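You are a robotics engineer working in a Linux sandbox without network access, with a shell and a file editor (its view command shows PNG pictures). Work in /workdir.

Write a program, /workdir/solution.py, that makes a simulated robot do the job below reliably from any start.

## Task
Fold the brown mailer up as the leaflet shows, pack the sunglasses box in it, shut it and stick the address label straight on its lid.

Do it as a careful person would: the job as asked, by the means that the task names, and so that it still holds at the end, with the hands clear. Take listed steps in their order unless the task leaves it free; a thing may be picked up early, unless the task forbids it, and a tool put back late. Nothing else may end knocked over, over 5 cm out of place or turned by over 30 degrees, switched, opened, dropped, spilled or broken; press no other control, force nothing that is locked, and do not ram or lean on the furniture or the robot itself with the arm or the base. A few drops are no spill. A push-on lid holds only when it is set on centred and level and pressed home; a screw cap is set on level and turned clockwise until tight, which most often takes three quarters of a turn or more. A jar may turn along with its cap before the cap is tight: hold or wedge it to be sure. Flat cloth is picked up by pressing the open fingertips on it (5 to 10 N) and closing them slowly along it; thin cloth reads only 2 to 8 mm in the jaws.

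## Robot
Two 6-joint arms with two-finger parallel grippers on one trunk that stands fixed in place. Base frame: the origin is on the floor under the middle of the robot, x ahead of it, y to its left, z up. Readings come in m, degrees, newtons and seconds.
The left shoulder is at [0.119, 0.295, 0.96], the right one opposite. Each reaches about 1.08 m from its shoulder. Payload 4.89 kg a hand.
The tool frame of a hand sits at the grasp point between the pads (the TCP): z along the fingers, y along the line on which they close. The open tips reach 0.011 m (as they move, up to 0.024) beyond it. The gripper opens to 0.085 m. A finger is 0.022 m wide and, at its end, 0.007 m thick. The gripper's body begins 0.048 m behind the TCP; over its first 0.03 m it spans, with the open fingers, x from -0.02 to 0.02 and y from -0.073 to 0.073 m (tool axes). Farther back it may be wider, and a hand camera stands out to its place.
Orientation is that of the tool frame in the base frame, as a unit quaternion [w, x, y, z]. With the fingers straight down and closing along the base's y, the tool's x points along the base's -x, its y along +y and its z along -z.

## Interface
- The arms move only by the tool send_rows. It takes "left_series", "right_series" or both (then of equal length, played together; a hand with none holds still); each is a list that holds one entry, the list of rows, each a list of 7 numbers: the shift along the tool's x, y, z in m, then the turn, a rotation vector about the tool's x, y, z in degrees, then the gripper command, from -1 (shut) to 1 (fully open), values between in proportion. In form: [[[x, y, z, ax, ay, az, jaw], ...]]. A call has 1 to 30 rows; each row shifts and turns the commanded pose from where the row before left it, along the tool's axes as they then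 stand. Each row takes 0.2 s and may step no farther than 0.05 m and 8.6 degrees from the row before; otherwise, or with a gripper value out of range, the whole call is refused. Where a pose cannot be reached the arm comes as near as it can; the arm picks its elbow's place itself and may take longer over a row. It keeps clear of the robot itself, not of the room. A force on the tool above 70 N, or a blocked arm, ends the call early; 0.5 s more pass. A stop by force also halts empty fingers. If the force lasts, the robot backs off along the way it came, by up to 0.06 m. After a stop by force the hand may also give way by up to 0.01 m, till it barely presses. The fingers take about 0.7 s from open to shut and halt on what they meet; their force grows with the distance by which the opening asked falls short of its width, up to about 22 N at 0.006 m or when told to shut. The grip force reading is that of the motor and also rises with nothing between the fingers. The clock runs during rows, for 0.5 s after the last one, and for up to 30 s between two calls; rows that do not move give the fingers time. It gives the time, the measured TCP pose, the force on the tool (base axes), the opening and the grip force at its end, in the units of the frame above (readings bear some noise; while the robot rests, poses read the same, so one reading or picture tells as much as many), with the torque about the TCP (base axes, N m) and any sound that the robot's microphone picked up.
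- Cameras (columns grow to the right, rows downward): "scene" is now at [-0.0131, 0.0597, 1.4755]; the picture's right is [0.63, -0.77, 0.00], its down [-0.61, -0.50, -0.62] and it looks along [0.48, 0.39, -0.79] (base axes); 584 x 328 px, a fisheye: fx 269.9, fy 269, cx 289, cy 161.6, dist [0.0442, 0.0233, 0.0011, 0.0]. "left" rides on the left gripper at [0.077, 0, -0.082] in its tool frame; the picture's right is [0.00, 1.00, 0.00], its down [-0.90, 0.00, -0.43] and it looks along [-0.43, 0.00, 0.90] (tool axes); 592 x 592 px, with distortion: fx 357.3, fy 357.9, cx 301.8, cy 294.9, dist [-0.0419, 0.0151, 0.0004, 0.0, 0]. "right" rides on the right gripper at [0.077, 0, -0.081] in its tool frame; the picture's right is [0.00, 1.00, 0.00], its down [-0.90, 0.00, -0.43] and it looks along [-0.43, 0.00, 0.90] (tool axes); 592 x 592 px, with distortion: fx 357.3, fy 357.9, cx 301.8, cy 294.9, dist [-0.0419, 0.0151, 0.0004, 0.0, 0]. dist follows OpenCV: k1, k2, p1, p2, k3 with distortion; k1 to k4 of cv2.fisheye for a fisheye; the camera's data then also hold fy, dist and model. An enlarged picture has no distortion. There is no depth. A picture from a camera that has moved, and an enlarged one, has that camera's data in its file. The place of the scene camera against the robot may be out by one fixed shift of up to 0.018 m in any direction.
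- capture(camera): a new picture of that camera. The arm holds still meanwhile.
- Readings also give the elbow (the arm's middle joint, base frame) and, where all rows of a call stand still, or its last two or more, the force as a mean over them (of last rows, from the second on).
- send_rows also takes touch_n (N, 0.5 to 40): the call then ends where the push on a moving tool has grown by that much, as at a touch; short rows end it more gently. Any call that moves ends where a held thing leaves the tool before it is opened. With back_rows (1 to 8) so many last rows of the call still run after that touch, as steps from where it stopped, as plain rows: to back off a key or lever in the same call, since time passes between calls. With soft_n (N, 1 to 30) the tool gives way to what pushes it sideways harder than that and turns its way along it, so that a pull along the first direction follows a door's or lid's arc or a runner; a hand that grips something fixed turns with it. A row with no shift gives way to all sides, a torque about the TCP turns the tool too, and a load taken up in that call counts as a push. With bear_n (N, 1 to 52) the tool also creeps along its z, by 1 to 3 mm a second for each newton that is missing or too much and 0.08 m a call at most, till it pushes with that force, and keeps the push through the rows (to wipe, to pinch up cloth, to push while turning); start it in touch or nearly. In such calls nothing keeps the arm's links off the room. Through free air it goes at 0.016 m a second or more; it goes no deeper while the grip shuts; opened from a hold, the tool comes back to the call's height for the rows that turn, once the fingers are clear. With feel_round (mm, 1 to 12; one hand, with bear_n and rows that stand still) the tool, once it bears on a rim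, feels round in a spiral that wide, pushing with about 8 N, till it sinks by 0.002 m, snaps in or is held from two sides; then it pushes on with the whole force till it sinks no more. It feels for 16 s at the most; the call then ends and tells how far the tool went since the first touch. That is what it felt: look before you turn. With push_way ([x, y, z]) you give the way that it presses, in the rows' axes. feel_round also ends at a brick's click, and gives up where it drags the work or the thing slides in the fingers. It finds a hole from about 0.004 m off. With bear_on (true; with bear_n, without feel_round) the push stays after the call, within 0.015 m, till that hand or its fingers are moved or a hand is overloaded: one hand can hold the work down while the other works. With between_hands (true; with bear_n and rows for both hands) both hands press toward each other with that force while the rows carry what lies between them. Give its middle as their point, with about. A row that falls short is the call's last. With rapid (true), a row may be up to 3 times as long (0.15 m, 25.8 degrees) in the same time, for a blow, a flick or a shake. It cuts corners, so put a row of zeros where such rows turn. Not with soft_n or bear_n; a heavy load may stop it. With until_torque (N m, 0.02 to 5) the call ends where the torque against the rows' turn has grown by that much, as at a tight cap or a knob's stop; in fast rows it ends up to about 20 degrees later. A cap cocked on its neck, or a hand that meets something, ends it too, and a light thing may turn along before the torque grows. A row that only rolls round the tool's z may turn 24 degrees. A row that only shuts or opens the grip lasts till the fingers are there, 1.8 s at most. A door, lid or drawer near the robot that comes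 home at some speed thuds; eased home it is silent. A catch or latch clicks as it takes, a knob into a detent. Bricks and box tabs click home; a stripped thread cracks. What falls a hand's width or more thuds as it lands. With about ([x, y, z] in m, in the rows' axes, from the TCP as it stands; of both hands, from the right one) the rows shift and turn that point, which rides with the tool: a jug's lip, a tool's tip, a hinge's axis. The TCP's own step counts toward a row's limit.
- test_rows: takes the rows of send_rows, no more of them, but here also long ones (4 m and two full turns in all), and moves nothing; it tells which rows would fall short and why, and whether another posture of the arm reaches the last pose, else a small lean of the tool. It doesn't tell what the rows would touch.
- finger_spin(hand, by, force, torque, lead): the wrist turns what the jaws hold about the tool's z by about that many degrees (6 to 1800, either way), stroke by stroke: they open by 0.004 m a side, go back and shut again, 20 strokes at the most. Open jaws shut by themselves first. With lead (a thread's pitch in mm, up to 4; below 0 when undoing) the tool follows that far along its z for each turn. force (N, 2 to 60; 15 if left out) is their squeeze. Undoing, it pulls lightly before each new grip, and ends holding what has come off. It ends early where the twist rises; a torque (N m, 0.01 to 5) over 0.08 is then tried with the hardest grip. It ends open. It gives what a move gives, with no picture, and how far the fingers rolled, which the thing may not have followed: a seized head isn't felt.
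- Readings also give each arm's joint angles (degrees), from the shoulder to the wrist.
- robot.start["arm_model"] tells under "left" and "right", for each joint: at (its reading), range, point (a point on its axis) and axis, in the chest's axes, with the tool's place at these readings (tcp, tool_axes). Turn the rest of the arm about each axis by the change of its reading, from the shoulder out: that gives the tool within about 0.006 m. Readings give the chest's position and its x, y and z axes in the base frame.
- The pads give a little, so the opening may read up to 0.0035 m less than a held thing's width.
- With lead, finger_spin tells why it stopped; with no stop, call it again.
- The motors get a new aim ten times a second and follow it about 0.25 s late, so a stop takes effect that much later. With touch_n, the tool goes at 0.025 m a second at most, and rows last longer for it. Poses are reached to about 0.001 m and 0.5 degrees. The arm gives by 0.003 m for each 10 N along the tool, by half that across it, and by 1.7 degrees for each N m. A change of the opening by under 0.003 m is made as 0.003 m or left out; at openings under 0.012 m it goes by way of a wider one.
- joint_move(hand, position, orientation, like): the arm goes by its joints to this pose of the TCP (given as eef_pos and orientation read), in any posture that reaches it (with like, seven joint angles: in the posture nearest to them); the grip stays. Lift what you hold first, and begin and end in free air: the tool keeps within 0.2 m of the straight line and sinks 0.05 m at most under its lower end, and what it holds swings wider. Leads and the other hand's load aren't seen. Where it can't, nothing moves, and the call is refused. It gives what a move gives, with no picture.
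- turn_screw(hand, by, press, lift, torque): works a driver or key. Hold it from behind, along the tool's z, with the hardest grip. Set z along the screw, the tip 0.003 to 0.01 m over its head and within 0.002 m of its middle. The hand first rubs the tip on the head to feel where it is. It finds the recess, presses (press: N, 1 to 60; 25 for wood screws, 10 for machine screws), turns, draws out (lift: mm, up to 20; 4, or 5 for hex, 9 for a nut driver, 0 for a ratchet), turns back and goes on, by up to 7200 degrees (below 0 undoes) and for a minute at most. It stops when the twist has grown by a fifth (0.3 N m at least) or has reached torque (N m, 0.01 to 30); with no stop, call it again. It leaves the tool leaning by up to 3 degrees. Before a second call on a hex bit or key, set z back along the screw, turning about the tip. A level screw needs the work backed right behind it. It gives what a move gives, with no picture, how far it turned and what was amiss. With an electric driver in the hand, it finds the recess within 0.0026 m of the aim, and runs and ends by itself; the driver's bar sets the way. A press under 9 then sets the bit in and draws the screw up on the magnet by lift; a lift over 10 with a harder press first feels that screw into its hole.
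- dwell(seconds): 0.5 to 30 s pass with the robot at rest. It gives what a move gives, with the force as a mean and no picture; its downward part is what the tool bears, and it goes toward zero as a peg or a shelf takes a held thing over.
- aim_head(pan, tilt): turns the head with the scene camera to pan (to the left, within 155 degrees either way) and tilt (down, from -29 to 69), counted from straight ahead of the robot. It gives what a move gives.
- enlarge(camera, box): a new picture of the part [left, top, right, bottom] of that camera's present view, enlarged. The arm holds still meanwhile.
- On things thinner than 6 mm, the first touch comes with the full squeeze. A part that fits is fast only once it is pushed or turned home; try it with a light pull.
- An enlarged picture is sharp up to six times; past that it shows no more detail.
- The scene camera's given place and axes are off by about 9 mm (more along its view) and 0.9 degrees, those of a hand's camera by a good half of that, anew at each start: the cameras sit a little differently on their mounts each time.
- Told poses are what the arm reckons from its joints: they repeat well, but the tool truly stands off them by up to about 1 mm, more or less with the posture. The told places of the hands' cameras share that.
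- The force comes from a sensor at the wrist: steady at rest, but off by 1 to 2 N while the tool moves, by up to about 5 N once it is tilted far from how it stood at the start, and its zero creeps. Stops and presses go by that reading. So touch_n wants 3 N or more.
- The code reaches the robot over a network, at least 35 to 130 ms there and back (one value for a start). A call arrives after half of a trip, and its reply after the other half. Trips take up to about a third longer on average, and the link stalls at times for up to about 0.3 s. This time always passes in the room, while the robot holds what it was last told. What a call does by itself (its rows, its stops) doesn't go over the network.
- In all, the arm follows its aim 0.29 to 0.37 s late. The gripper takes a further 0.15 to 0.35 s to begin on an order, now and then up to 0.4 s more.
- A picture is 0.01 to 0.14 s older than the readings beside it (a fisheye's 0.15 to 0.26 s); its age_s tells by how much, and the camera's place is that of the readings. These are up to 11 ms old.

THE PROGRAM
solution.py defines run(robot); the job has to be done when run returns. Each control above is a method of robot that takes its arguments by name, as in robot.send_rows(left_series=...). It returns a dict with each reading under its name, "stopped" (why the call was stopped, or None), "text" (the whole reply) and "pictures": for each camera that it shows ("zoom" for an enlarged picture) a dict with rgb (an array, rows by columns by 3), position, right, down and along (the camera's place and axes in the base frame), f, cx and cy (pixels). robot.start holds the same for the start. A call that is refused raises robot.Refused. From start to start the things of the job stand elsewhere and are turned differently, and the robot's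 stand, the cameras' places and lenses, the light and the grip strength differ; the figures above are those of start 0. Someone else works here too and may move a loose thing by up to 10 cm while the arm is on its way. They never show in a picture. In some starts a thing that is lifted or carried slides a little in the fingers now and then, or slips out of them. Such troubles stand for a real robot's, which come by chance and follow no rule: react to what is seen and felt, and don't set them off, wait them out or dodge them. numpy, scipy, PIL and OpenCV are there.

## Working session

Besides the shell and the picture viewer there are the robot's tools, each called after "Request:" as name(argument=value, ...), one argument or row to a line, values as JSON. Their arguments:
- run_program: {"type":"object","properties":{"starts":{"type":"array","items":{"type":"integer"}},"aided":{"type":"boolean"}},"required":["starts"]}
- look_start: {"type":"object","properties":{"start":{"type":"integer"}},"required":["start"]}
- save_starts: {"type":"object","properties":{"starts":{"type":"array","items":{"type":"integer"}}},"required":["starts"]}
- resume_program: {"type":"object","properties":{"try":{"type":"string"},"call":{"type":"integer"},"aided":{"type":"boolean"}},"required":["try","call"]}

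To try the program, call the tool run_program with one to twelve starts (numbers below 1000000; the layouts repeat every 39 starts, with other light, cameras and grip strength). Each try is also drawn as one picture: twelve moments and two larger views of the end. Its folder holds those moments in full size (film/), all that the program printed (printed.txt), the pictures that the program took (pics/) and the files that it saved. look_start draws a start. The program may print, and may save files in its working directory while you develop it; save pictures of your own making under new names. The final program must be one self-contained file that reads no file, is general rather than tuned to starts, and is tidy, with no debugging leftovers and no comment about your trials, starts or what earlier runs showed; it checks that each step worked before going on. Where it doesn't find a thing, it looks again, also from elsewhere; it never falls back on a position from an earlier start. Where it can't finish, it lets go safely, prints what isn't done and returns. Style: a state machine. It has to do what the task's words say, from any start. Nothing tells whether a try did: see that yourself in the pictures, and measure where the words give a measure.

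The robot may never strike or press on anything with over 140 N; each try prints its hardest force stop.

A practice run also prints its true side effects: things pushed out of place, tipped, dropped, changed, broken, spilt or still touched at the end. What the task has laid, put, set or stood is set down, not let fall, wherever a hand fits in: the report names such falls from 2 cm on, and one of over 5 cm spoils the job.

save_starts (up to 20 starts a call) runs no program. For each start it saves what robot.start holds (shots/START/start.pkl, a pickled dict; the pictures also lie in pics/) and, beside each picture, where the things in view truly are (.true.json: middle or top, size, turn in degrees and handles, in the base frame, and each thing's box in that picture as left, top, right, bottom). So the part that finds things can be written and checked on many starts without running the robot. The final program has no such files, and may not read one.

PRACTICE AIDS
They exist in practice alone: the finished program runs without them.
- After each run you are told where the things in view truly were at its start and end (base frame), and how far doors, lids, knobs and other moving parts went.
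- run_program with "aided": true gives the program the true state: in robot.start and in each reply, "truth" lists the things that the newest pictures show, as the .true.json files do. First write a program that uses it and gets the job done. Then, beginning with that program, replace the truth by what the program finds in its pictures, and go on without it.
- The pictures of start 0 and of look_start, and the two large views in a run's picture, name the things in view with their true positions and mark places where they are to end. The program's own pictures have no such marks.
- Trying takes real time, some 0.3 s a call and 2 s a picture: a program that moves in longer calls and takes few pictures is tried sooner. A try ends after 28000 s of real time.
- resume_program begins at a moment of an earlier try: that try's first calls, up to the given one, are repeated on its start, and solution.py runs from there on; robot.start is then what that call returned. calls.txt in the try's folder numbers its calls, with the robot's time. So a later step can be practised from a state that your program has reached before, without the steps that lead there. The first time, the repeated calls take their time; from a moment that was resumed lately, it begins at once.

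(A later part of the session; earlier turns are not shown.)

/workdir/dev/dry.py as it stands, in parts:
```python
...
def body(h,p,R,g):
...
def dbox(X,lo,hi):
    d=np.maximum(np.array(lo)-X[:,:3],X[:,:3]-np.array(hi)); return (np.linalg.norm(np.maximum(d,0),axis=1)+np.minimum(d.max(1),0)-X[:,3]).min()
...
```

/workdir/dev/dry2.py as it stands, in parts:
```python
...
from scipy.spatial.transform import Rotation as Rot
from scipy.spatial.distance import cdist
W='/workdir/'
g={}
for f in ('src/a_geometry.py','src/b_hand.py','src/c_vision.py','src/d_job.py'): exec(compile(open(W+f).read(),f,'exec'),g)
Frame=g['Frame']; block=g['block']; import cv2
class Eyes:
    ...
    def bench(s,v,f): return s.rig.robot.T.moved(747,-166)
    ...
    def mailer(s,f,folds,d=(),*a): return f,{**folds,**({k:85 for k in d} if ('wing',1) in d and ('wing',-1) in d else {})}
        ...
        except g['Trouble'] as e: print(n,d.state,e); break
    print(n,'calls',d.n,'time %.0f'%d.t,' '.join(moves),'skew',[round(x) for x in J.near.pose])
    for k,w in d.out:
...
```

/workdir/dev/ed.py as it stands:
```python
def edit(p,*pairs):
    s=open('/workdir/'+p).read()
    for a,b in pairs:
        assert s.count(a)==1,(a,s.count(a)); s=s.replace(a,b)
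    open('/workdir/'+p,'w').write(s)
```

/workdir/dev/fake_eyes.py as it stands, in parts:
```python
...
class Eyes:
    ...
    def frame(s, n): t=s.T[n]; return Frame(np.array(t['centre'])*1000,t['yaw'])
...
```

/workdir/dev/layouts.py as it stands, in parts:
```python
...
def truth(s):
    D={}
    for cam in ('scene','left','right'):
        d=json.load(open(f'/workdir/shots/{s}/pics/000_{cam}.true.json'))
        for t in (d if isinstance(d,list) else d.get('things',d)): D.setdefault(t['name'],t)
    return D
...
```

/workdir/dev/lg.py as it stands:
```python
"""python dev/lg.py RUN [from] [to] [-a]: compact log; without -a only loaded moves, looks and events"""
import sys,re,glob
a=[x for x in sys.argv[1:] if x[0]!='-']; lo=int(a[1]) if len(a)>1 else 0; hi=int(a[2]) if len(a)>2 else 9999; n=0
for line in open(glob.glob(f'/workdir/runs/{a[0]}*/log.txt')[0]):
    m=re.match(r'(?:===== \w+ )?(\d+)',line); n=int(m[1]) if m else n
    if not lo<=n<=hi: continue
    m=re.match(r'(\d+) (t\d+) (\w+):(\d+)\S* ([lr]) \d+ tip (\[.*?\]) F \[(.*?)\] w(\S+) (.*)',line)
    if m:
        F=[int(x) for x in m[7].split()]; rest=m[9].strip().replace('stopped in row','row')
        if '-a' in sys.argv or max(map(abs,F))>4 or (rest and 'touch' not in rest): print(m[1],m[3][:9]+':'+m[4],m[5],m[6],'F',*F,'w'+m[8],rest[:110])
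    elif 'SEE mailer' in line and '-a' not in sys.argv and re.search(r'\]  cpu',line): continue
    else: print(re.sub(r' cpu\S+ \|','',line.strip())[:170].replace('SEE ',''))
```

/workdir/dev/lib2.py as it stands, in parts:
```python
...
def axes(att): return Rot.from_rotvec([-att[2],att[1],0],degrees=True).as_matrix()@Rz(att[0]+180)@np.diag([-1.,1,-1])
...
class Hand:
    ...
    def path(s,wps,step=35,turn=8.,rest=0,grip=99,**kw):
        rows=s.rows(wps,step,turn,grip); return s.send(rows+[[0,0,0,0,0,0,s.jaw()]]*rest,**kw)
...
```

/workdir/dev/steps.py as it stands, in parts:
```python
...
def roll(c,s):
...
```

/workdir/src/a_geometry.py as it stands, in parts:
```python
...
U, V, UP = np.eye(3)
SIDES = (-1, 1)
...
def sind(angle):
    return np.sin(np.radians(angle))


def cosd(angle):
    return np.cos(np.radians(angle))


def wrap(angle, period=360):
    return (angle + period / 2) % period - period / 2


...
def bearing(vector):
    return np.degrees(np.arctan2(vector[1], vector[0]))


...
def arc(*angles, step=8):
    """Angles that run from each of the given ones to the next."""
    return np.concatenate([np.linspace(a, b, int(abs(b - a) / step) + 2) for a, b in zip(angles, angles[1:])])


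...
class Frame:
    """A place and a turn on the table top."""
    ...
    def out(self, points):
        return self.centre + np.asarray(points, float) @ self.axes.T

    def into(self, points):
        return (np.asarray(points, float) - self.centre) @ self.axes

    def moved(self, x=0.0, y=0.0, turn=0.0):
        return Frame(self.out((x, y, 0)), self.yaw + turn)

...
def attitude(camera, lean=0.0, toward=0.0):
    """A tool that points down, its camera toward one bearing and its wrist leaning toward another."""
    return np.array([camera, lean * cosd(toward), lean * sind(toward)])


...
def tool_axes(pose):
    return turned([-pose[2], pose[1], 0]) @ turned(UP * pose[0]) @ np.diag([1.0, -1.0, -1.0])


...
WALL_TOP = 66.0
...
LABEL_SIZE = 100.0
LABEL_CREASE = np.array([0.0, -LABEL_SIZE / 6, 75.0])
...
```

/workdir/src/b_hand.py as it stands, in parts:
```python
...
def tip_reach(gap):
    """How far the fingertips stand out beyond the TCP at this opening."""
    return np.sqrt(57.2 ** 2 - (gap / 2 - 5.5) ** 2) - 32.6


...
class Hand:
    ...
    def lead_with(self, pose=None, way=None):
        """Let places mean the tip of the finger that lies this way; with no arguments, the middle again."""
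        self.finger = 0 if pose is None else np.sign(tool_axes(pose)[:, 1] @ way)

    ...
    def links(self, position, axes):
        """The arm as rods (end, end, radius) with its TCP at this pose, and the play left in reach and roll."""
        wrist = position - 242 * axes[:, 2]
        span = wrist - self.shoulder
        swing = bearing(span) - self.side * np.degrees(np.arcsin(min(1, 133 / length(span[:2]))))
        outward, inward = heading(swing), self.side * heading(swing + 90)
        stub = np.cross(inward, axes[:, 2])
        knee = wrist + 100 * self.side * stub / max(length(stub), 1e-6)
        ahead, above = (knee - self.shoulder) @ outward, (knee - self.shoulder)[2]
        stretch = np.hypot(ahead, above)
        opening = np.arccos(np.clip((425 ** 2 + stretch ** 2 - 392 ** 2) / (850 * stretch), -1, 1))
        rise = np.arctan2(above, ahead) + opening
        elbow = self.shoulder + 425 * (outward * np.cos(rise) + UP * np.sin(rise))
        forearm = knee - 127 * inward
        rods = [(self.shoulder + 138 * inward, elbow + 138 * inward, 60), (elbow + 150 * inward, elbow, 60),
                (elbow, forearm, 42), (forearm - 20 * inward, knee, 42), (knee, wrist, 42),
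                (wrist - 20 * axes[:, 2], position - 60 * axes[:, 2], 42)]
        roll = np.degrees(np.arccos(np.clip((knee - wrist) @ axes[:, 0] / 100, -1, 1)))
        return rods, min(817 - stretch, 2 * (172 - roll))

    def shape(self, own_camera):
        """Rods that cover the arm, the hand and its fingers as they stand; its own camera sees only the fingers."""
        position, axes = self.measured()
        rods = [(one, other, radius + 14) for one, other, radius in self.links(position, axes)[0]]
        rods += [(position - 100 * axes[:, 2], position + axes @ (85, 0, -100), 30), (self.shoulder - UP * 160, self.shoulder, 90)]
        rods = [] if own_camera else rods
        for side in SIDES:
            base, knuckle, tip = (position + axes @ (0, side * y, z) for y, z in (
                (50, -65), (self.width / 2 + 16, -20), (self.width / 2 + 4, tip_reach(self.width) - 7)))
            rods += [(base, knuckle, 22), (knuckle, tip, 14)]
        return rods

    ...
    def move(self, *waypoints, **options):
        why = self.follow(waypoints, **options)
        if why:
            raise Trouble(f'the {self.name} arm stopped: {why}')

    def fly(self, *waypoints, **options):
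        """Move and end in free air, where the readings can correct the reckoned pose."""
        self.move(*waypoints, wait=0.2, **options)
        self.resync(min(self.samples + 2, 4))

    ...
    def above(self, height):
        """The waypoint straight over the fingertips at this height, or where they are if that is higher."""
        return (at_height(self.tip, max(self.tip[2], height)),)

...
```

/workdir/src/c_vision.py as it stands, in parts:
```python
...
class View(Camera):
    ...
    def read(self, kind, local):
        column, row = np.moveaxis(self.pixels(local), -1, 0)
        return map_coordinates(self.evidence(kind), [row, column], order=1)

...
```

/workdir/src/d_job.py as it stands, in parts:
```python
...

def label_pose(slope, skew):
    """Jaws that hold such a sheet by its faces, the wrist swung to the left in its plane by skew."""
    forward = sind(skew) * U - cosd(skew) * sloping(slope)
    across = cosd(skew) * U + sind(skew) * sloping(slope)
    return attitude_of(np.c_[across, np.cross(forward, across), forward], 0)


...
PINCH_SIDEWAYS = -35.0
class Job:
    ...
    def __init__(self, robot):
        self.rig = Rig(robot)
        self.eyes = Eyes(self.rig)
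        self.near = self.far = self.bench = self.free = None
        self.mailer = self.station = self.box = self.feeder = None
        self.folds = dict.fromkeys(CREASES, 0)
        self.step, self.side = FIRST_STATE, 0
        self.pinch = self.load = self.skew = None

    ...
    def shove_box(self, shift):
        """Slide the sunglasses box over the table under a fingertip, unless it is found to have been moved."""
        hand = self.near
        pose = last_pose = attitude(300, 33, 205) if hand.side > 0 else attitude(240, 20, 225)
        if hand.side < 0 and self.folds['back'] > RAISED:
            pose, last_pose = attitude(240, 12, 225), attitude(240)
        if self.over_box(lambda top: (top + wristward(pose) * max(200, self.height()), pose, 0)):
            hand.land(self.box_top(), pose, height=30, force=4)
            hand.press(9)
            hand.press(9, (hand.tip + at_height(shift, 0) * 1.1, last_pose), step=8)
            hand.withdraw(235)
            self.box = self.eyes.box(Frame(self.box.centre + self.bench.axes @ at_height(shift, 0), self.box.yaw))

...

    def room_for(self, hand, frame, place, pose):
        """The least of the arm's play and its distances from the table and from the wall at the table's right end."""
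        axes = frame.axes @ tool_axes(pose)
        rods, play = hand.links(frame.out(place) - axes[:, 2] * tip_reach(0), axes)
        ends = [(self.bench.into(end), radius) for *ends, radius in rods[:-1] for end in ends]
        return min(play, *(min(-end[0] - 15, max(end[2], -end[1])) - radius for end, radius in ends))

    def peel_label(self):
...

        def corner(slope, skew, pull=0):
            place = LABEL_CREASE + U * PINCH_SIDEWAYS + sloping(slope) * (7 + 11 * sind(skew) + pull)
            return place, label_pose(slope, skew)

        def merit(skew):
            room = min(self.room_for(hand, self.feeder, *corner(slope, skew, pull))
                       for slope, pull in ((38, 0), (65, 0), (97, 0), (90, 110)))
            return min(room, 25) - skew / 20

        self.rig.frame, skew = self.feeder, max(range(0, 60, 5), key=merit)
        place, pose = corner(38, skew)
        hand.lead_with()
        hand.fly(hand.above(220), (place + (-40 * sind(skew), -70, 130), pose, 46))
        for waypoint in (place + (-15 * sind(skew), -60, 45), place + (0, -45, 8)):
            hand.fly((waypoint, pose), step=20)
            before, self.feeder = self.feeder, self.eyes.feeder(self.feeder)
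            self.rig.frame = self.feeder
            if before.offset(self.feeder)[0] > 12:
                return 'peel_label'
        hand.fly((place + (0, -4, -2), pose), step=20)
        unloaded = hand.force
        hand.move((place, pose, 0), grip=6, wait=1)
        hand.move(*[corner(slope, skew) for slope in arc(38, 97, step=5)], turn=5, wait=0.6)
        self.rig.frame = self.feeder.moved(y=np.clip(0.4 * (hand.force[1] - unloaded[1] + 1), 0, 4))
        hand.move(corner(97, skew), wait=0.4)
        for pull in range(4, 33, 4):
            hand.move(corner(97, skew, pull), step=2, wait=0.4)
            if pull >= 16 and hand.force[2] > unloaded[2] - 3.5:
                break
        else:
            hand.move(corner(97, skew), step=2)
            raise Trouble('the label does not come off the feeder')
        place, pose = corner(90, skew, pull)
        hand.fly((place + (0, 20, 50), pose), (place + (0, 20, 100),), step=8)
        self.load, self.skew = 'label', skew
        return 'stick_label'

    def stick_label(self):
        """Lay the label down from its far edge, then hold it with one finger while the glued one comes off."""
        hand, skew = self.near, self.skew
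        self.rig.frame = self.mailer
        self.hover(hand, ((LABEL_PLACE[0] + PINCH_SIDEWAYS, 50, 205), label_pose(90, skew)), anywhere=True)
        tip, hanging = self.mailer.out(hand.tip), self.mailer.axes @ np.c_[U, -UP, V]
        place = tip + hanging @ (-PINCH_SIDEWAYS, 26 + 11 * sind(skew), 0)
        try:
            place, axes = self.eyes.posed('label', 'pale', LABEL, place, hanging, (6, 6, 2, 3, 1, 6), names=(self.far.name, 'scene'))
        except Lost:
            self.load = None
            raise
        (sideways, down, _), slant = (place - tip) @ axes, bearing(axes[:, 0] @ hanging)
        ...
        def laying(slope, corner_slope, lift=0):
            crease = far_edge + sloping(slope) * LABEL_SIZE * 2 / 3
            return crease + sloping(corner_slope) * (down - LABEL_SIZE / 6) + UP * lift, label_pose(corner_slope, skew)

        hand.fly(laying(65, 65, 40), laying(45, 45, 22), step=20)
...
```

```bash
cd /workdir && (python dev/dry2.py $(seq 0 19) > /tmp/dryA.txt 2>&1 &  python dev/dry2.py $(seq 20 38) > /tmp/dryB.txt 2>&1; wait); grep -hi "peel\|stick\|rub\|Error\|Trace" /tmp/dryA.txt /tmp/dryB.txt | cut -c1-250
```

```text
hover:205<rub_lab r self 22(15)
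peel_label:848 l wall -18(1,6); roll -3(6,1)
peel_label:850 l roll -3(6,1); wall -19(1,6); arms 20(6)
peel_label:850 r wall 17(10,8+)
peel_label:855 l wall -6(1,6); arm/card 12(5); roll 2(6); arms 29(6)
peel_label:855 r teal 1(15)
peel_label:857 l wall 11(1,6); arm/card 13(5); roll 5(6)
peel_label:857 r teal 2(15)
peel_label:858 l wall 15(1); roll 1(6,1)
peel_label:860 l roll 1(6,1)
peel_label:862 l roll 1(6,1)
peel_label:869 l roll 1(6,1)
stick_label:896 r self 21(15); link/fw 3(15)
stick_label:897 r self 24(15)
peel_label:848 l wall -19(24,32); arms 20(32,24)
peel_label:850 l arm/card 10(21); arms 14(32,24); wall -20(24,32)
peel_label:855 l arm/card -3(21,20); wall -14(24,32)
peel_label:857 l arm/card -2(21,20); wall -6(24,32)
peel_label:858 l arm/card 10(21); wall -4(24,32)
```

```bash
cd /workdir; grep -hv "calls\|peel\|stick\|rub" /tmp/dryA.txt /tmp/dryB.txt | sort -t: -k2 -n | cut -c1-200 | grep -v "^[a-z_]*:[0-9]*\(<[a-z_]*\)\? [lr] \(pad/[a-z]* -\?[0-9]([0-9,+]*)\(; \)\?\)*$" | head -80
```

```text
The label lies 0.0 degrees from straight.
The label lies 0.0 degrees from straight.
The label lies 0.0 degrees from straight.
The label lies 0.0 degrees from straight.
The label lies 0.0 degrees from straight.
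The label lies 0.0 degrees from straight.
The label lies 0.0 degrees from straight.
The label lies 0.0 degrees from straight.
The label lies 0.0 degrees from straight.
The label lies 0.0 degrees from straight.
The label lies 0.0 degrees from straight.
The label lies 0.0 degrees from straight.
The label lies 0.0 degrees from straight.
The label lies 0.0 degrees from straight.
The label lies 0.0 degrees from straight.
The label lies 0.0 degrees from straight.
The label lies 0.0 degrees from straight.
The label lies 0.0 degrees from straight.
The label lies 0.0 degrees from straight.
The label lies 0.0 degrees from straight.
The label lies 0.0 degrees from straight.
The label lies 0.0 degrees from straight.
The label lies 0.0 degrees from straight.
The label lies 0.0 degrees from straight.
The label lies 0.0 degrees from straight.
The label lies 0.0 degrees from straight.
The label lies 0.0 degrees from straight.
The label lies 0.0 degrees from straight.
The label lies 0.0 degrees from straight.
The label lies 0.0 degrees from straight.
The label lies 0.0 degrees from straight.
The label lies 0.0 degrees from straight.
The label lies 0.0 degrees from straight.
The label lies 0.0 degrees from straight.
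The label lies 0.0 degrees from straight.
The label lies 0.0 degrees from straight.
The label lies 0.0 degrees from straight.
The label lies 0.0 degrees from straight.
The label lies 0.0 degrees from straight.
hover:205<raise_b r wall 10(17,1+)
hover:205<raise_b r wall 10(32,36+)
hold_down:221<raise_b r wall 15(17,1+)
hold_down:221<raise_b r wall 15(32,36+)
hold_down:221<raise_f l table -2(37,22+)
hold_down:221<raise_f l table -2(9,17+)
hold_down:221<raise_f r table -2(25,31+)
hold_down:221<raise_f r table -2(3,2+)
over_box:281<fetch_b l reach -0(14)
over_box:281<pick_bo l reach 1(11)
shove_box:295<fetch_b l reach 5(14); wall -12(14)
shove_box:297<fetch_b l wall -6(14)
turn_blank:362<align l feeder 5(9)
lift_back:384 r wall 14(23,31+)
lift_back:384 r wall 14(8,3+); feeder 6(10)
lift_back:388 l temples 13(33)
lift_back:388 r feeder 8(10)
lift_back:391 l table -3(2,4+)
lift_back:391 l table -3(28,23+)
lift_back:391 r table -3(21,32+)
lift_back:391 r table -3(7,13+)
lift_back:392 l temples 14(33)
lift_back:394 l temples 13(33)
lift_back:394 r wall 11(23,31+)
lift_back:394 r wall 11(8,3+)
raise_back:423 r wall 11(23,31+); reach 6(30,25+)
raise_back:423 r wall 11(8,3+); reach 1(4,15+)
raise_back:424 r reach 7(4,15)
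raise_back:442 r wall 8(17,1+)
raise_back:442 r wall 8(32,27+)
raise_front:461 r wall 13(17,1+)
raise_front:461 r wall 13(32,27+)
raise_front:463 l slab 36(2)
raise_front:463 l slab 36(28,31)
take_hold:486<present l link/rwing 4(17,16+)
take_hold:486<present l link/rwing 4(26,20+)
take_hold:486<present r link/lwing 4(31,25+)
take_hold:486<present r link/lwing 4(4,10+)
take_hold:489<present l link/rwing -1(13,5+)
take_hold:489<present l link/rwing -1(32,33+)
take_hold:489<present r link/lwing -1(19,3+)
```

```bash
cd /workdir && cat > dev/peelopt.py <<'E'
import sys,numpy as np
sys.path.insert(0,'/workdir/dev'); from dry import body,dbox; from layouts import tb,truth
for f in ('src/a_geometry.py','src/b_hand.py'): exec(open('/workdir/'+f).read())
def sloping(a): return np.array([0,-cosd(a),sind(a)])
def axes_of(slope,skew,f):
    fw=sind(skew)*U-cosd(skew)*sloping(slope); ac=f*(cosd(skew)*U+sind(skew)*sloping(slope)); return np.c_[ac,np.cross(fw,ac),fw]
for n in sorted(tb):
    o,y=tb[n]; B=Frame(o*1000,y).moved(747,-166); t=truth(n)['address label']; F=Frame(np.array(t['centre'])*1000,t['yaw']); h='right' if y<-70 else 'left'
    S=np.array([60,420*(1 if h=='left' else -1),960.]); pl=B.out((-444,165,0)); M=Frame(pl,bearing(S-pl)+90); res=[]
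    for m in (1,-1):
      for f in (1,-1):
        best=[]
        for sk in range(0,60,5):
            w={}; skew=sk*m
            def c(slope,pull=0): return LABEL_CREASE+U*-35*m+sloping(slope)*(7+11*sind(sk)+pull)
            for p,sl,g in ((c(38)+(-40*sind(skew),-70,130),38,46),(c(38)+(-15*sind(skew),-60,45),38,46),(c(38)+(0,-45,8),38,46),(c(38),38,46),(c(65),65,0),(c(97),97,0),(c(90,110),90,0)):
                R=F.axes@axes_of(sl,skew,f); X,k,Q=body(h,(F.out(p)-R[:,2]*tip_reach(g))/1000,R,g); T=np.c_[B.into(X[:,:3]),X[:,3]]
                q=dict(w1=2*Q['w1'],reach=Q['reach'],roll=2*Q['roll'],wrist=2*(Q['wrist']-10),wall=dbox(T,(-15,-2000,-700),(200,900,2000)),table=dbox(T[k:],(-1300,0,-30),(0,600,0)),mailer=dbox(np.c_[M.into(X[:,:3]),X[:,3]],(-101,-61,0),(101,61,67)))
                for a,v in q.items(): w[a]=min(w.get(a,1e9),v)
            a=min(w,key=w.get); best.append((min(w[a],30)-sk/20,w[a],sk,a))
        _,v,sk,a=max(best); res.append('m%+d f%+d sk%2d %4.0f %-6s'%(m,f,sk,v,a))
    print('%2d'%n,h[0],'%4.0f'%wrap(F.yaw-y),' | '.join(res))
E
python dev/peelopt.py
```

```text
 0 l   -4 m+1 f+1 sk10   31 reach  | m+1 f-1 sk10   31 reach  | m-1 f+1 sk 0  -66 reach  | m-1 f-1 sk 0  -66 reach 
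 1 l   37 m+1 f+1 sk30    0 wall   | m+1 f-1 sk30   37 wall   | m-1 f+1 sk 0 -142 wall   | m-1 f-1 sk 0 -142 wall  
 2 r   17 m+1 f+1 sk25   30 wall   | m+1 f-1 sk25   30 wall   | m-1 f+1 sk 0  -95 wall   | m-1 f-1 sk 0  -95 wall  
 3 r   -2 m+1 f+1 sk10   38 wall   | m+1 f-1 sk10   38 wall   | m-1 f+1 sk 0  -57 wall   | m-1 f-1 sk 0  -57 wall  
 4 r   -7 m+1 f+1 sk15   41 wall   | m+1 f-1 sk15   41 wall   | m-1 f+1 sk 0  -68 wall   | m-1 f-1 sk 0  -68 wall  
 5 l  -29 m+1 f+1 sk30   17 mailer | m+1 f-1 sk30   17 mailer | m-1 f+1 sk 0  -59 reach  | m-1 f-1 sk 0  -59 reach 
 6 l   35 m+1 f+1 sk25   -0 wall   | m+1 f-1 sk25   37 wall   | m-1 f+1 sk 0 -129 wall   | m-1 f-1 sk 0 -129 wall  
 7 l    3 m+1 f+1 sk15   34 reach  | m+1 f-1 sk15   34 reach  | m-1 f+1 sk 0  -92 reach  | m-1 f-1 sk 0  -92 reach 
 8 r   25 m+1 f+1 sk35   33 wall   | m+1 f-1 sk35   33 wall   | m-1 f+1 sk 0 -126 wall   | m-1 f-1 sk 0 -126 wall  
 9 l  -17 m+1 f+1 sk25   21 reach  | m+1 f-1 sk25   21 reach  | m-1 f+1 sk 0  -93 reach  | m-1 f-1 sk 0  -93 reach 
10 r   34 m+1 f+1 sk45   40 wall   | m+1 f-1 sk45   40 wall   | m-1 f+1 sk 0 -134 wall   | m-1 f-1 sk 0 -134 wall  
11 l   22 m+1 f+1 sk15   37 roll   | m+1 f-1 sk10   31 reach  | m-1 f+1 sk 0  -83 reach  | m-1 f-1 sk 0  -83 reach 
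12 l    0 m+1 f+1 sk 0   54 reach  | m+1 f-1 sk 0   54 reach  | m-1 f+1 sk 0  -10 wall   | m-1 f-1 sk 0   -2 reach 
13 l    5 m+1 f+1 sk 0   40 reach  | m+1 f-1 sk 0   40 reach  | m-1 f+1 sk 0  -27 wall   | m-1 f-1 sk 0  -19 reach 
14 l  -22 m+1 f+1 sk20   28 mailer | m+1 f-1 sk20   28 mailer | m-1 f+1 sk 0  -48 reach  | m-1 f-1 sk 0  -48 reach 
15 r   36 m+1 f+1 sk55   24 table  | m+1 f-1 sk55   24 table  | m-1 f+1 sk10 -148 wall   | m-1 f-1 sk10 -148 wall  
16 l  -17 m+1 f+1 sk10   36 reach  | m+1 f-1 sk10   36 reach  | m-1 f+1 sk 0  -26 reach  | m-1 f-1 sk 0  -26 reach 
17 l  -25 m+1 f+1 sk 0   58 mailer | m+1 f-1 sk 0   58 mailer | m-1 f+1 sk 0   11 wall   | m-1 f-1 sk 0   30 reach 
18 r   -4 m+1 f+1 sk 5   46 wall   | m+1 f-1 sk 5   46 wall   | m-1 f+1 sk 0  -31 wall   | m-1 f-1 sk 0  -31 wall  
19 r   11 m+1 f+1 sk25   32 wall   | m+1 f-1 sk25   32 wall   | m-1 f+1 sk 0 -101 wall   | m-1 f-1 sk 0 -101 wall  
20 l  -32 m+1 f+1 sk30   18 mailer | m+1 f-1 sk30   18 mailer | m-1 f+1 sk 0  -48 reach  | m-1 f-1 sk 0  -48 reach 
21 l  -32 m+1 f+1 sk35   12 mailer | m+1 f-1 sk35   12 mailer | m-1 f+1 sk 0  -60 reach  | m-1 f-1 sk 0  -60 reach 
22 l    0 m+1 f+1 sk 0   54 reach  | m+1 f-1 sk 0   54 reach  | m-1 f+1 sk 0  -10 wall   | m-1 f-1 sk 0   -2 reach 
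23 r   -9 m+1 f+1 sk10   35 wall   | m+1 f-1 sk10   35 wall   | m-1 f+1 sk 0  -62 wall   | m-1 f-1 sk 0  -62 wall  
24 l   17 m+1 f+1 sk35   27 mailer | m+1 f-1 sk20   39 wall   | m-1 f+1 sk 0 -107 wall   | m-1 f-1 sk 0  -93 wall  
25 r  -17 m+1 f+1 sk10   34 wall   | m+1 f-1 sk10   34 wall   | m-1 f+1 sk 0  -57 wall   | m-1 f-1 sk 0  -57 wall  
26 l  -17 m+1 f+1 sk25   15 reach  | m+1 f-1 sk25   15 reach  | m-1 f+1 sk 0  -99 reach  | m-1 f-1 sk 0  -99 reach 
27 l   32 m+1 f+1 sk20   27 roll   | m+1 f-1 sk 5   45 wall   | m-1 f+1 sk 0  -38 wall   | m-1 f-1 sk 0  -38 wall  
28 r    2 m+1 f+1 sk20   33 wall   | m+1 f-1 sk20   33 wall   | m-1 f+1 sk 0  -92 wall   | m-1 f-1 sk 0  -92 wall  
29 r   -3 m+1 f+1 sk15   40 wall   | m+1 f-1 sk15   40 wall   | m-1 f+1 sk 0  -76 wall   | m-1 f-1 sk 0  -76 wall  
30 r  -19 m+1 f+1 sk15   32 wall   | m+1 f-1 sk15   32 wall   | m-1 f+1 sk 0  -74 wall   | m-1 f-1 sk 0  -74 wall  
31 r   -7 m+1 f+1 sk15   48 wall   | m+1 f-1 sk15   48 wall   | m-1 f+1 sk 0  -65 wall   | m-1 f-1 sk 0  -65 wall  
32 l   18 m+1 f+1 sk25   36 wall   | m+1 f-1 sk10   43 wall   | m-1 f+1 sk 0  -89 wall   | m-1 f-1 sk 0  -68 wall  
33 l   -4 m+1 f+1 sk 0   48 reach  | m+1 f-1 sk 0   48 reach  | m-1 f+1 sk 0   -7 reach  | m-1 f-1 sk 0   -7 reach 
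34 l  -25 m+1 f+1 sk 0   29 mailer | m+1 f-1 sk 0   29 mailer | m-1 f+1 sk 0   46 wall   | m-1 f-1 sk 0   50 reach 
35 l   17 m+1 f+1 sk10   30 reach  | m+1 f-1 sk10   30 reach  | m-1 f+1 sk 0  -82 reach  | m-1 f-1 sk 0  -82 reach 
36 l   12 m+1 f+1 sk 0   40 roll   | m+1 f-1 sk 0   58 reach  | m-1 f+1 sk 0  -21 wall   | m-1 f-1 sk 0   -4 reach 
37 l    1 m+1 f+1 sk 0   33 reach  | m+1 f-1 sk 0   33 reach  | m-1 f+1 sk 0  -26 reach  | m-1 f-1 sk 0  -26 reach 
38 l  -11 m+1 f+1 sk10   42 mailer | m+1 f-1 sk10   42 mailer | m-1 f+1 sk 0  -35 reach  | m-1 f-1 sk 0  -35 reach 
```

```bash
cd /workdir && grep -hv "calls\|peel\|stick\|rub\|label lies" /tmp/dryA.txt /tmp/dryB.txt | sort -t: -k2 -n | cut -c1-170 | grep -v "^[a-z_]*:[0-9]*\(<[a-z_]*\)\? [lr] \(pad/[a-z]* -\?[0-9]([0-9,+]*)\(; \)\?\)*$" | tail -n +42; python dev/lg.py 057_start131 282 310 -a | cut -c1-200
```

```text
take_hold:489<present r link/lwing -1(28,23+)
take_hold:491<present l link/rwing -4(13,17+)
take_hold:491<present l link/rwing -4(32,37+)
take_hold:491<present r link/lwing -4(19,3+)
take_hold:491<present r link/lwing -4(28,23+)
take_hold:492<present l link/rwing -2(13,17+)
take_hold:492<present l link/rwing -2(32,37+)
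take_hold:492<present r link/lwing -2(19,3+)
take_hold:492<present r link/lwing -2(28,23+)
let_go:501<face_fr l link/rwing -2(13,17+)
let_go:501<face_fr l link/rwing -2(33,37+)
let_go:501<face_fr r link/lwing -2(19,15+)
let_go:501<face_fr r link/lwing -2(28,23+)
let_go:502<face_fr l link/rwing -4(13,17+)
let_go:502<face_fr l link/rwing -4(33,37+)
let_go:502<face_fr r link/lwing -4(19,15+)
let_go:502<face_fr r link/lwing -4(28,23+)
let_go:503<face_fr l link/rwing -0(13,17+)
let_go:503<face_fr l link/rwing -0(33,37+)
let_go:503<face_fr r link/lwing -0(19,3+)
let_go:503<face_fr r link/lwing -0(28,23+)
fold_ears:552 r arms 14(17,12+)
fold_ears:552 r arms 14(32,36+)
fold_ears:554 r arms 27(17,12+)
fold_ears:554 r arms 27(32,36+)
fold_ears:555 l slab 38(31)
fold_ears:555 r arms 21(17,12+); reach 6(17)
fold_ears:555 r arms 21(32,20+); reach 6(32)
fold_ears:556 r arms 27(17,12+)
fold_ears:556 r arms 27(32,20+)
raise_side:571 l slab 15(31,28+)
raise_side:571 l slab 16(2,10+)
raise_side:571 r slab 28(12,6+)
raise_side:571 r slab 28(36,34+)
raise_side:572 l slab 29(31,28)
raise_side:572 l slab 35(2,10)
roll_side:593 l slab 21(31,28)
roll_side:593 l slab 32(2,10)
roll_side:594 l arms 19(23,31+); slab 26(31,28)
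roll_side:594 l slab 37(2,10); arms 19(19,2+)
roll_side:594 r arms 19(21,26+); reach 4(32)
roll_side:594 r arms 19(7,5+); reach 4(17)
roll_side:598 l arms 24(15,18+)
roll_side:598 l arms 24(30,29+)
roll_side:598 r arms 24(16,1+); reach 6(17)
roll_side:598 r arms 24(21,27+); reach 6(32)
roll_side:618 r reach 5(17)
roll_side:618 r reach 5(32)
crease_tuck:638 l link/rwing 4(25,30+); w1 7(31)
crease_tuck:638 l link/rwing 4(8,18+)
crease_tuck:638 r link/lwing 4(0,14+)
crease_tuck:638 r link/lwing 4(33,35+)
crease_tuck:639 l w1 8(31)
fold_wing:666 l link/lid -1(15,4+); pad/lid 1(15,4+)
fold_wing:666 l link/lid -1(23,30+); pad/lid 1(23,31+)
fold_wing:666 r link/lid -1(24,38+); pad/lid 1(24,21+)
fold_wing:666 r link/lid -1(5,11+); pad/lid 1(5,11+)
fold_wing:667 l link/lid -1(15,4+); pad/lid 1(19,15+)
fold_wing:667 l pad/lid 1(23,31+); link/lid -1(23,28+)
fold_wing:667 r link/lid -1(16,14+); pad/lid 1(16,14+)
fold_wing:667 r pad/lid 1(21,38+); link/lid -1(38,24+)
face_front:691 l link/rwing -2(13,14+)
face_front:691 l link/rwing -2(37,21+)
face_front:691 r link/lwing -2(19,3+)
face_front:691 r link/lwing -2(28,23+)
pick_box:723 l feeder 10(17)
pack:749 r TEAL/feeder 8(3)
pack:756 l link/tuck -5(14,13+)
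pack:756 l link/tuck -5(33,36+)
pack:756 r link/tuck -5(15,18+)
pack:756 r link/tuck -5(23,28+)
pack:757 l link/tuck -4(13,12+); arm/card 8(16,0+); link/lid 1(13,16+); link/fw -2(16,0+)
pack:757 l link/tuck -4(33,21+); arm/card 8(33,21+); link/lid 1(33,37+); link/fw -2(26,35+)
pack:757 r link/tuck -4(31,25+); arm/card 8(31,25+); link/lid 1(31,25+); link/fw -2(31,30+)
pack:757 r link/tuck -4(4,10+); arm/card 8(4,10+); link/lid 1(4,19+); link/fw -2(2,4+)
pack:761 l link/lid -2(13,16+); arm/card 8(16,0+)
pack:761 l link/lid -2(33,37+); arm/card 8(33,21+)
pack:761 r link/lid -2(31,25+); arm/card 8(31,25+)
pack:761 r link/lid -2(4,18+); arm/card 8(4,10+)
pack:762 l link/fw -0(16,0+); arm/card 9(13,16+); link/lid 4(16,0+); pad/fw 1(12,14+)
pack:762 l link/fw -0(35,26+); arm/card 9(33,37+); link/lid 4(33,20+); pad/fw 1(38,32+)
pack:762 r link/fw -0(2,4+); arm/card 9(10,4+); link/lid 4(4,2+); pad/fw 1(15,19+)
pack:762 r link/fw -0(31,30+); arm/card 9(31,25+); link/lid 4(31,30+); pad/fw 1(28,30+)
shut:804 l reach 4(11)
282 mailer [-443 161 -54] err 1.9 0.1 -0.1 
===== fetch_box 282
PLAN shove_box [-114 -34]
283 over_box:1174 l [-82 95 262] F 0 -1 0 w0.0 
286 box [-48 127 82] err -0.1 -1.0 -0.1
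287 shove_box:1188 l [-53 122 63] F 1 -1 0 w0.0 
288 shove_box:1188 l [-49 126 38] F 0 -1 3 w0.0 row 9 touch
289 shove_box:1189 l [-49 126 38] F -1 -1 9 w0.0 
290 shove_box:1190 l [-173 89 36] F 3 -1 6 w0.0 B=[-166 92 18 -100]
291 shove_box:1191 l [-175 89 232] F 1 -1 0 w0.0 
294 box [-166 92 80] err -0.3 -0.9 0.4
===== fetch_box 294
===== pick_box 294
295 over_box:1174 l [-167 92 194] F -1 -1 0 w80.0 
298 box [-167 92 80] err -0.2 -0.9 0.4
299 pick_box:1611 l [-166 92 80] F 0 -2 0 w80.0 
302 box [-167 92 80] err -0.1 -1.1 0.4
303 pick_box:1615 l [-167 92 50] F 0 -1 1 w80.0 
304 pick_box:1616 l [-166 92 29] F 0 -2 0 w80.0 
305 pick_box:1619 l [-166 92 23] F 0 -2 1 w60.1 
306 pick_box:1619 l [-166 92 23] F 0 -1 1 w57.2 
307 pick_box:1619 l [-167 92 21] F 0 -1 1 w54.0 B=[-167 92 18 -100]
308 pick_box:1619 l [-167 92 21] F 0 -1 2 w53.6 
===== pack 308
309 pack:1642 l [218 183 105] F 1 -1 -1 w53.6 B=[-167 92 102 -100]
310 pack:1644 l [164 -70 109] F 1 1 0 w53.6 B=[-403 -13 107 -54]
```

```bash
cd /workdir && grep "^389 \|^391 " runs/057_start118/log.txt | cut -c1-700; sed -n '389,392p' runs/057_start118/calls.txt | cut -c1-400; python - <<'E'
import sys; sys.path.insert(0,'dev')
from ed import edit
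edit('src/b_hand.py',
("""                (wrist - 20 * axes[:, 2], position - 60 * axes[:, 2], 42)]
""","""                (wrist - 20 * axes[:, 2], position - 60 * axes[:, 2], 42),
                (position - 100 * axes[:, 2], position + axes @ (85, 0, -100), 20)]
"""),
('"""The arm as rods (end, end, radius) with its TCP at this pose, and the play left in reach and roll."""',
 '"""The arm and its camera as rods (end, end, radius) at this TCP pose, and the play left in reach and roll."""'),
("""        rods += [(position - 100 * axes[:, 2], position + axes @ (85, 0, -100), 30), (self.shoulder - UP * 160, self.shoulder, 90)]
        rods = [] if own_camera else rods
""","""        rods = [] if own_camera else rods + [(self.shoulder - UP * 160, self.shoulder, 90)]
"""))
edit('src/d_job.py',
('''def label_pose(slope, skew):
    """Jaws that hold such a sheet by its faces, the wrist swung to the left in its plane by skew."""
    forward = sind(skew) * U - cosd(skew) * sloping(slope)
    across = cosd(skew) * U + sind(skew) * sloping(slope)
''','''def label_pose(slope, skew, camera_side):
    """Jaws that hold such a sheet by its faces, the wrist swung to the left in its plane by skew."""
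    forward = sind(skew) * U - cosd(skew) * sloping(slope)
    across = camera_side * (cosd(skew) * U + sind(skew) * sloping(slope))
'''),
("self.pinch = self.load = self.skew = None","self.pinch = self.load = self.grasp = None"),
('''    def room_for(self, hand, frame, place, pose):
        """The least of the arm's play and its distances from the table and from the wall at the table's right end."""
        axes = frame.axes @ tool_axes(pose)
        rods, play = hand.links(frame.out(place) - axes[:, 2] * tip_reach(0), axes)
        ends = [(self.bench.into(end), radius) for *ends, radius in rods[:-1] for end in ends]
        return min(play, *(min(-end[0] - 15, max(end[2], -end[1])) - radius for end, radius in ends))
''','''    def room_for(self, place, pose):
        """The least of the near arm's play and its distances from the table, the wall beside it and the shut mailer."""
        axes = self.rig.frame.axes @ tool_axes(pose)
        rods, room = self.near.links(self.rig.frame.out(place) - axes[:, 2] * tip_reach(0), axes)
        for one, other, radius in rods:
            points = np.linspace(one, other, 12)
            x, y, z = self.bench.into(points).T
            from_mailer = np.linalg.norm(np.maximum(abs(self.mailer.into(points)) - (101, 61, WALL_TOP), 0), axis=1)
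            room = min(room, np.min([-x - 15, np.maximum(z, -y), from_mailer]) - radius)
        return room
'''),
('''        def corner(slope, skew, pull=0):
            place = LABEL_CREASE + U * PINCH_SIDEWAYS + sloping(slope) * (7 + 11 * sind(skew) + pull)
            return place, label_pose(slope, skew)

        def merit(skew):
            room = min(self.room_for(hand, self.feeder, *corner(slope, skew, pull))
                       for slope, pull in ((38, 0), (65, 0), (97, 0), (90, 110)))
            return min(room, 25) - skew / 20

        self.rig.frame, skew = self.feeder, max(range(0, 60, 5), key=merit)
        place, pose = corner(38, skew)
        hand.lead_with()
        hand.fly(hand.above(220), (place + (-40 * sind(skew), -70, 130), pose, 46))
        for waypoint in (place + (-15 * sind(skew), -60, 45), place + (0, -45, 8)):
            hand.fly((waypoint, pose), step=20)
''','''        def corner(slope, grasp, pull=0):
            place = LABEL_CREASE + U * PINCH_SIDEWAYS + sloping(slope) * (7 + 11 * sind(grasp[0]) + pull)
            return place, label_pose(slope, *grasp)

        def approach(grasp):
            (place, pose), aside = corner(38, grasp), -sind(grasp[0])
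            return [(place + shift, pose) for shift in ((40 * aside, -70, 130), (15 * aside, -60, 45), (0, -45, 8), (0, -4, -2))]

        def merit(grasp):
            path = approach(grasp) + [corner(65, grasp), corner(97, grasp), corner(90, grasp, 110)]
            return min(25, *(self.room_for(*waypoint) for waypoint in path)) - grasp[0] / 20 + grasp[1]

        self.rig.frame = self.feeder
        grasp = max(((skew, camera_side) for skew in range(0, 60, 5) for camera_side in SIDES), key=merit)
        high, *lookouts, astride = approach(grasp)
        hand.lead_with()
        hand.fly(hand.above(220), (*high, 46))
        for waypoint in lookouts:
            hand.fly(waypoint, step=20)
'''),
('''        hand.fly((place + (0, -4, -2), pose), step=20)
        unloaded = hand.force
        hand.move((place, pose, 0), grip=6, wait=1)
        hand.move(*[corner(slope, skew) for slope in arc(38, 97, step=5)], turn=5, wait=0.6)
''','''        hand.fly(astride, step=20)
        unloaded = hand.force
        hand.move((*corner(38, grasp), 0), grip=6, wait=1)
        hand.move(*[corner(slope, grasp) for slope in arc(38, 97, step=5)], turn=5, wait=0.6)
'''),
("hand.move(corner(97, skew), wait=0.4)","hand.move(corner(97, grasp), wait=0.4)"),
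("hand.move(corner(97, skew, pull), step=2, wait=0.4)","hand.move(corner(97, grasp, pull), step=2, wait=0.4)"),
("hand.move(corner(97, skew), step=2)","hand.move(corner(97, grasp), step=2)"),
("place, pose = corner(90, skew, pull)","place, pose = corner(90, grasp, pull)"),
("self.load, self.skew = 'label', skew","self.load, self.grasp = 'label', grasp"),
("hand, skew = self.near, self.skew","hand, (skew, camera_side) = self.near, self.grasp"),
("205), label_pose(90, skew)), anywhere=True)","205), label_pose(90, *self.grasp)), anywhere=True)"),
("""            return crease + sloping(corner_slope) * (down - LABEL_SIZE / 6) + UP * lift, label_pose(corner_slope, skew)
""","""            place = crease + sloping(corner_slope) * (down - LABEL_SIZE / 6) + UP * lift
            return place, label_pose(corner_slope, skew, camera_side)
"""),
("pose, last_pose = attitude(240, 12, 225), attitude(240)","pose, last_pose = attitude(222, 12, 225), attitude(240)"))
E
sed -i "s/'skew',\[round(x) for x in J.near.pose\]/'grasp',J.grasp/" dev/dry2.py
(python dev/dry2.py $(seq 0 19) > /tmp/dryA.txt 2>&1 &  python dev/dry2.py $(seq 20 38) > /tmp/dryB.txt 2>&1; wait); grep -h calls /tmp/dryA.txt /tmp/dryB.txt | sed 's/ calls.*grasp//' | tr '\n' ';'; echo; grep -hi "peel\|stick\|rub\|shove\|over_box\|Error\|Trace" /tmp/dryA.txt /tmp/dryB.txt | cut -c1-250
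```

```text
389 t747 free_hands:1022<recover:1031 l 6 tip [-49 -94 135] F [-6 12 -3] w60.5 time: 746.8 left_eef_pos: [0.8821, 0.1848, 0.8864] left_orientation: [-0.408, 0.88, -0.14, 0.2] left_ft_force: [-4.4, 12.9, -2.6] left_ft_torque: [-0.59, -0.02, -0.23] left_gripper_width: 0.0605 left_finger_force: 0.1 left_joint angles: [19.7, 58.6, 0.0, 59.9, 138.7, 141.2, 171.8] left_elbow: [0.3988, 0.291, 1.181] left hand out of reach, approached as far as the arm can: row 2 (row 2: the arm would meet the other arm; short by 0.007 m and 0.0 degrees) right_eef_pos: [0.3291, 0.0315, 1.1644] rig 
391 t750 free_hands:1022<recover:1031 l 5 tip [-51 -98 148] F [-9 14 -5] w74.2 time: 750.3 left_eef_pos: [0.8809, 0.1836, 0.8968] left_orientation: [-0.411, 0.877, -0.148, 0.2] left_ft_force: [-7.4, 15.0, -5.5] left_ft_torque: [-0.41, -0.16, -0.53] left_gripper_width: 0.0742 left_finger_force: 0.1 left_joint angles: [19.8, 57.8, 0.0, 60.3, 138.8, 141.5, 170.5] left_elbow: [0.396, 0.2909, 1.1858] left hand out of reach, approached as far as the arm can: row 2 (row 2: the arm would meet the other arm; short by 0.027 m and 0.0 degrees) right_eef_pos: [0.3291, 0.0315, 1.1644]  
389 746.8 s send_rows
390 749.1 s send_rows
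391 750.3 s send_rows
392 752.5 s send_rows
0 (10, 1);1 (25, -1);2 (25, 1);3 (10, 1);4 (15, 1);5 (35, 1);6 (25, -1);7 (15, 1);8 (35, 1);9 (30, 1);10 (40, 1);11 (15, 1);12 (0, 1);13 (0, 1);14 (15, 1);15 (55, 1);16 (10, 1);17 (0, 1);18 (0, 1);19 (25, 1);20 (35, 1);21 (40, 1);22 (0, 1);23 (10, 1);24 (10, -1);25 (10, 1);26 (30, 1);27 (5, -1);28 (20, 1);29 (15, 1);30 (15, 1);31 (10, 1);32 (20, 1);33 (0, 1);34 (0, 1);35 (10, 1);36 (0, 1);37 (0, 1);38 (5, 1);
hover:205<stick_l r self 24(15)
hover:205<rub_lab r self 15(15)
over_box:281<pick_bo l reach 1(11)
over_box:281<fetch_b l reach -0(14)
shove_box:295<fetch_b l reach 5(14); wall -4(14)
shove_box:297<fetch_b l wall 2(14)
peel_label:856 l self 6(1,6)
peel_label:858 l self 4(1,6); arms 22(6)
peel_label:858 r teal 10(15)
peel_label:863 l self 3(1,6); arm/card 12(5); arms 30(6)
peel_label:863 r teal -12(15)
peel_label:865 l self 3(1,6); arm/card 13(5)
peel_label:865 r teal -11(15)
peel_label:866 l self 9(1,6)
peel_label:866 r teal -3(15)
stick_label:902 r self 20(15)
stick_label:904 r self 18(15)
stick_label:905 r self 13(15); link/fw 1(15)
stick_label:906 r self 18(15)
stick_label:913 r self 18(15)
peel_label:856 l self 4(24,27); arms 30(24)
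peel_label:858 l arms 27(24,32); self 3(24,27)
peel_label:863 l arm/card 6(21,20); self 2(24,27)
peel_label:865 l arm/card 7(21,20); self 2(24,27)
peel_label:866 l self 8(24,27)
```

```bash
cd /workdir && python - <<'E'
s=open('dev/peelopt.py').read()
s=s.replace("for n in sorted(tb):","from scipy.spatial.distance import cdist\nfor n in map(int,sys.argv[1:]):")
s=s.replace("for m in (1,-1):","for m in (1,):").replace("range(0,60,5)","range(0,70,5)")
s=s.replace("q=dict(","q=dict(self=(cdist(X[:k,:3],X[k:k+26,:3])-X[k:k+26,3]).min(),").replace("(-15,-2000,-700)","(-5,-2000,-700)")
s=s.replace("        _,v,sk,a=max(best); res.append('m%+d f%+d sk%2d %4.0f %-6s'%(m,f,sk,v,a))\n    print('%2d'%n,h[0],'%4.0f'%wrap(F.yaw-y),' | '.join(res))","        print(n,'f%+d'%f,' '.join('%d:%.0f%s'%(sk,v,a[:3]) for _,v,sk,a in best))")
open('dev/peelopt2.py','w').write(s)
E
python dev/peelopt2.py 1 6 24 27 32 11 15 21 20
```

```text
1 f+1 0:-76wal 5:-53wal 10:-33wal 15:-23wal 20:-12wal 25:-1wal 30:2rol 35:0rol 40:-1rol 45:-3rol 50:-8mai 55:-22mai 60:-36mai 65:-51mai
1 f-1 0:-76wal 5:-53wal 10:-30wal 15:-6wal 20:6sel 25:3sel 30:2sel 35:1sel 40:4sel 45:8mai 50:-8mai 55:-22mai 60:-36mai 65:-51mai
6 f+1 0:-62wal 5:-39wal 10:-23wal 15:-12wal 20:-6rol 25:1rol 30:-1rol 35:-2rol 40:-4rol 45:-6rol 50:-8rol 55:-22mai 60:-36mai 65:-51mai
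6 f-1 0:-62wal 5:-39wal 10:-15wal 15:10wal 20:10sel 25:4sel 30:2sel 35:-0sel 40:1sel 45:5sel 50:-3mai 55:-22mai 60:-36mai 65:-51mai
24 f+1 0:-39wal 5:-26wal 10:-13wal 15:-1wal 20:9wal 25:19wal 30:30wal 35:27mai 40:14mai 45:2mai 50:-11mai 55:-24mai 60:-37mai 65:-51mai
24 f-1 0:-18rea 5:3sel 10:2sel 15:3sel 20:5sel 25:9sel 30:16sel 35:24sel 40:14mai 45:2mai 50:-11mai 55:-24mai 60:-37mai 65:-51mai
27 f+1 0:-7rol 5:-6rol 10:7rol 15:19rol 20:27rol 25:26rol 30:25rol 35:23rol 40:16mai 45:3mai 50:-10mai 55:-24mai 60:-38mai 65:-55mai
27 f-1 0:20sel 5:11sel 10:5sel 15:3sel 20:3sel 25:3sel 30:7sel 35:13sel 40:16mai 45:3mai 50:-10mai 55:-24mai 60:-38mai 65:-55mai
32 f+1 0:-13wal 5:0wal 10:14wal 15:26wal 20:36wal 25:46wal 30:35mai 35:24mai 40:13mai 45:1mai 50:-11mai 55:-24mai 60:-37mai 65:-51mai
32 f-1 0:-0sel 5:1sel 10:2sel 15:6sel 20:12sel 25:19sel 30:28sel 35:24mai 40:13mai 45:1mai 50:-11mai 55:-24mai 60:-37mai 65:-51mai
11 f+1 0:-17rea 5:7rea 10:29sel 15:33sel 20:37rol 25:36rol 30:34rol 35:26mai 40:14mai 45:2mai 50:-11mai 55:-26mai 60:-43mai 65:-55mai
11 f-1 0:-17rea 5:2sel 10:2sel 15:3sel 20:6sel 25:11sel 30:18sel 35:26mai 40:14mai 45:2mai 50:-11mai 55:-26mai 60:-43mai 65:-55mai
15 f+1 0:-115wal 5:-97wal 10:-81wal 15:-66wal 20:-52wal 25:-39wal 30:-26wal 35:-13wal 40:0wal 45:14wal 50:27wal 55:24tab 60:11tab 65:-3tab
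15 f-1 0:-115wal 5:-97wal 10:-81wal 15:-66wal 20:-52wal 25:-39wal 30:-26wal 35:-13wal 40:0wal 45:14wal 50:27wal 55:24tab 60:11tab 65:-3tab
21 f+1 0:-35rea 5:-27rea 10:-19rea 15:-12rea 20:-5rea 25:2rea 30:9rea 35:12mai 40:4mai 45:-4mai 50:-12mai 55:-14mai 60:-15mai 65:-9mai
21 f-1 0:-35rea 5:-27rea 10:-19rea 15:-12rea 20:-5rea 25:2rea 30:9rea 35:12mai 40:4mai 45:-4mai 50:-12mai 55:-14mai 60:-15mai 65:-9mai
20 f+1 0:-22rea 5:-15rea 10:-7rea 15:1rea 20:8rea 25:15rea 30:18mai 35:12mai 40:4mai 45:-4mai 50:-13mai 55:-22mai 60:-31mai 65:-40mai
20 f-1 0:-22rea 5:-15rea 10:-7rea 15:1rea 20:8rea 25:15rea 30:18mai 35:12mai 40:4mai 45:-4mai 50:-13mai 55:-22mai 60:-31mai 65:-40mai
```

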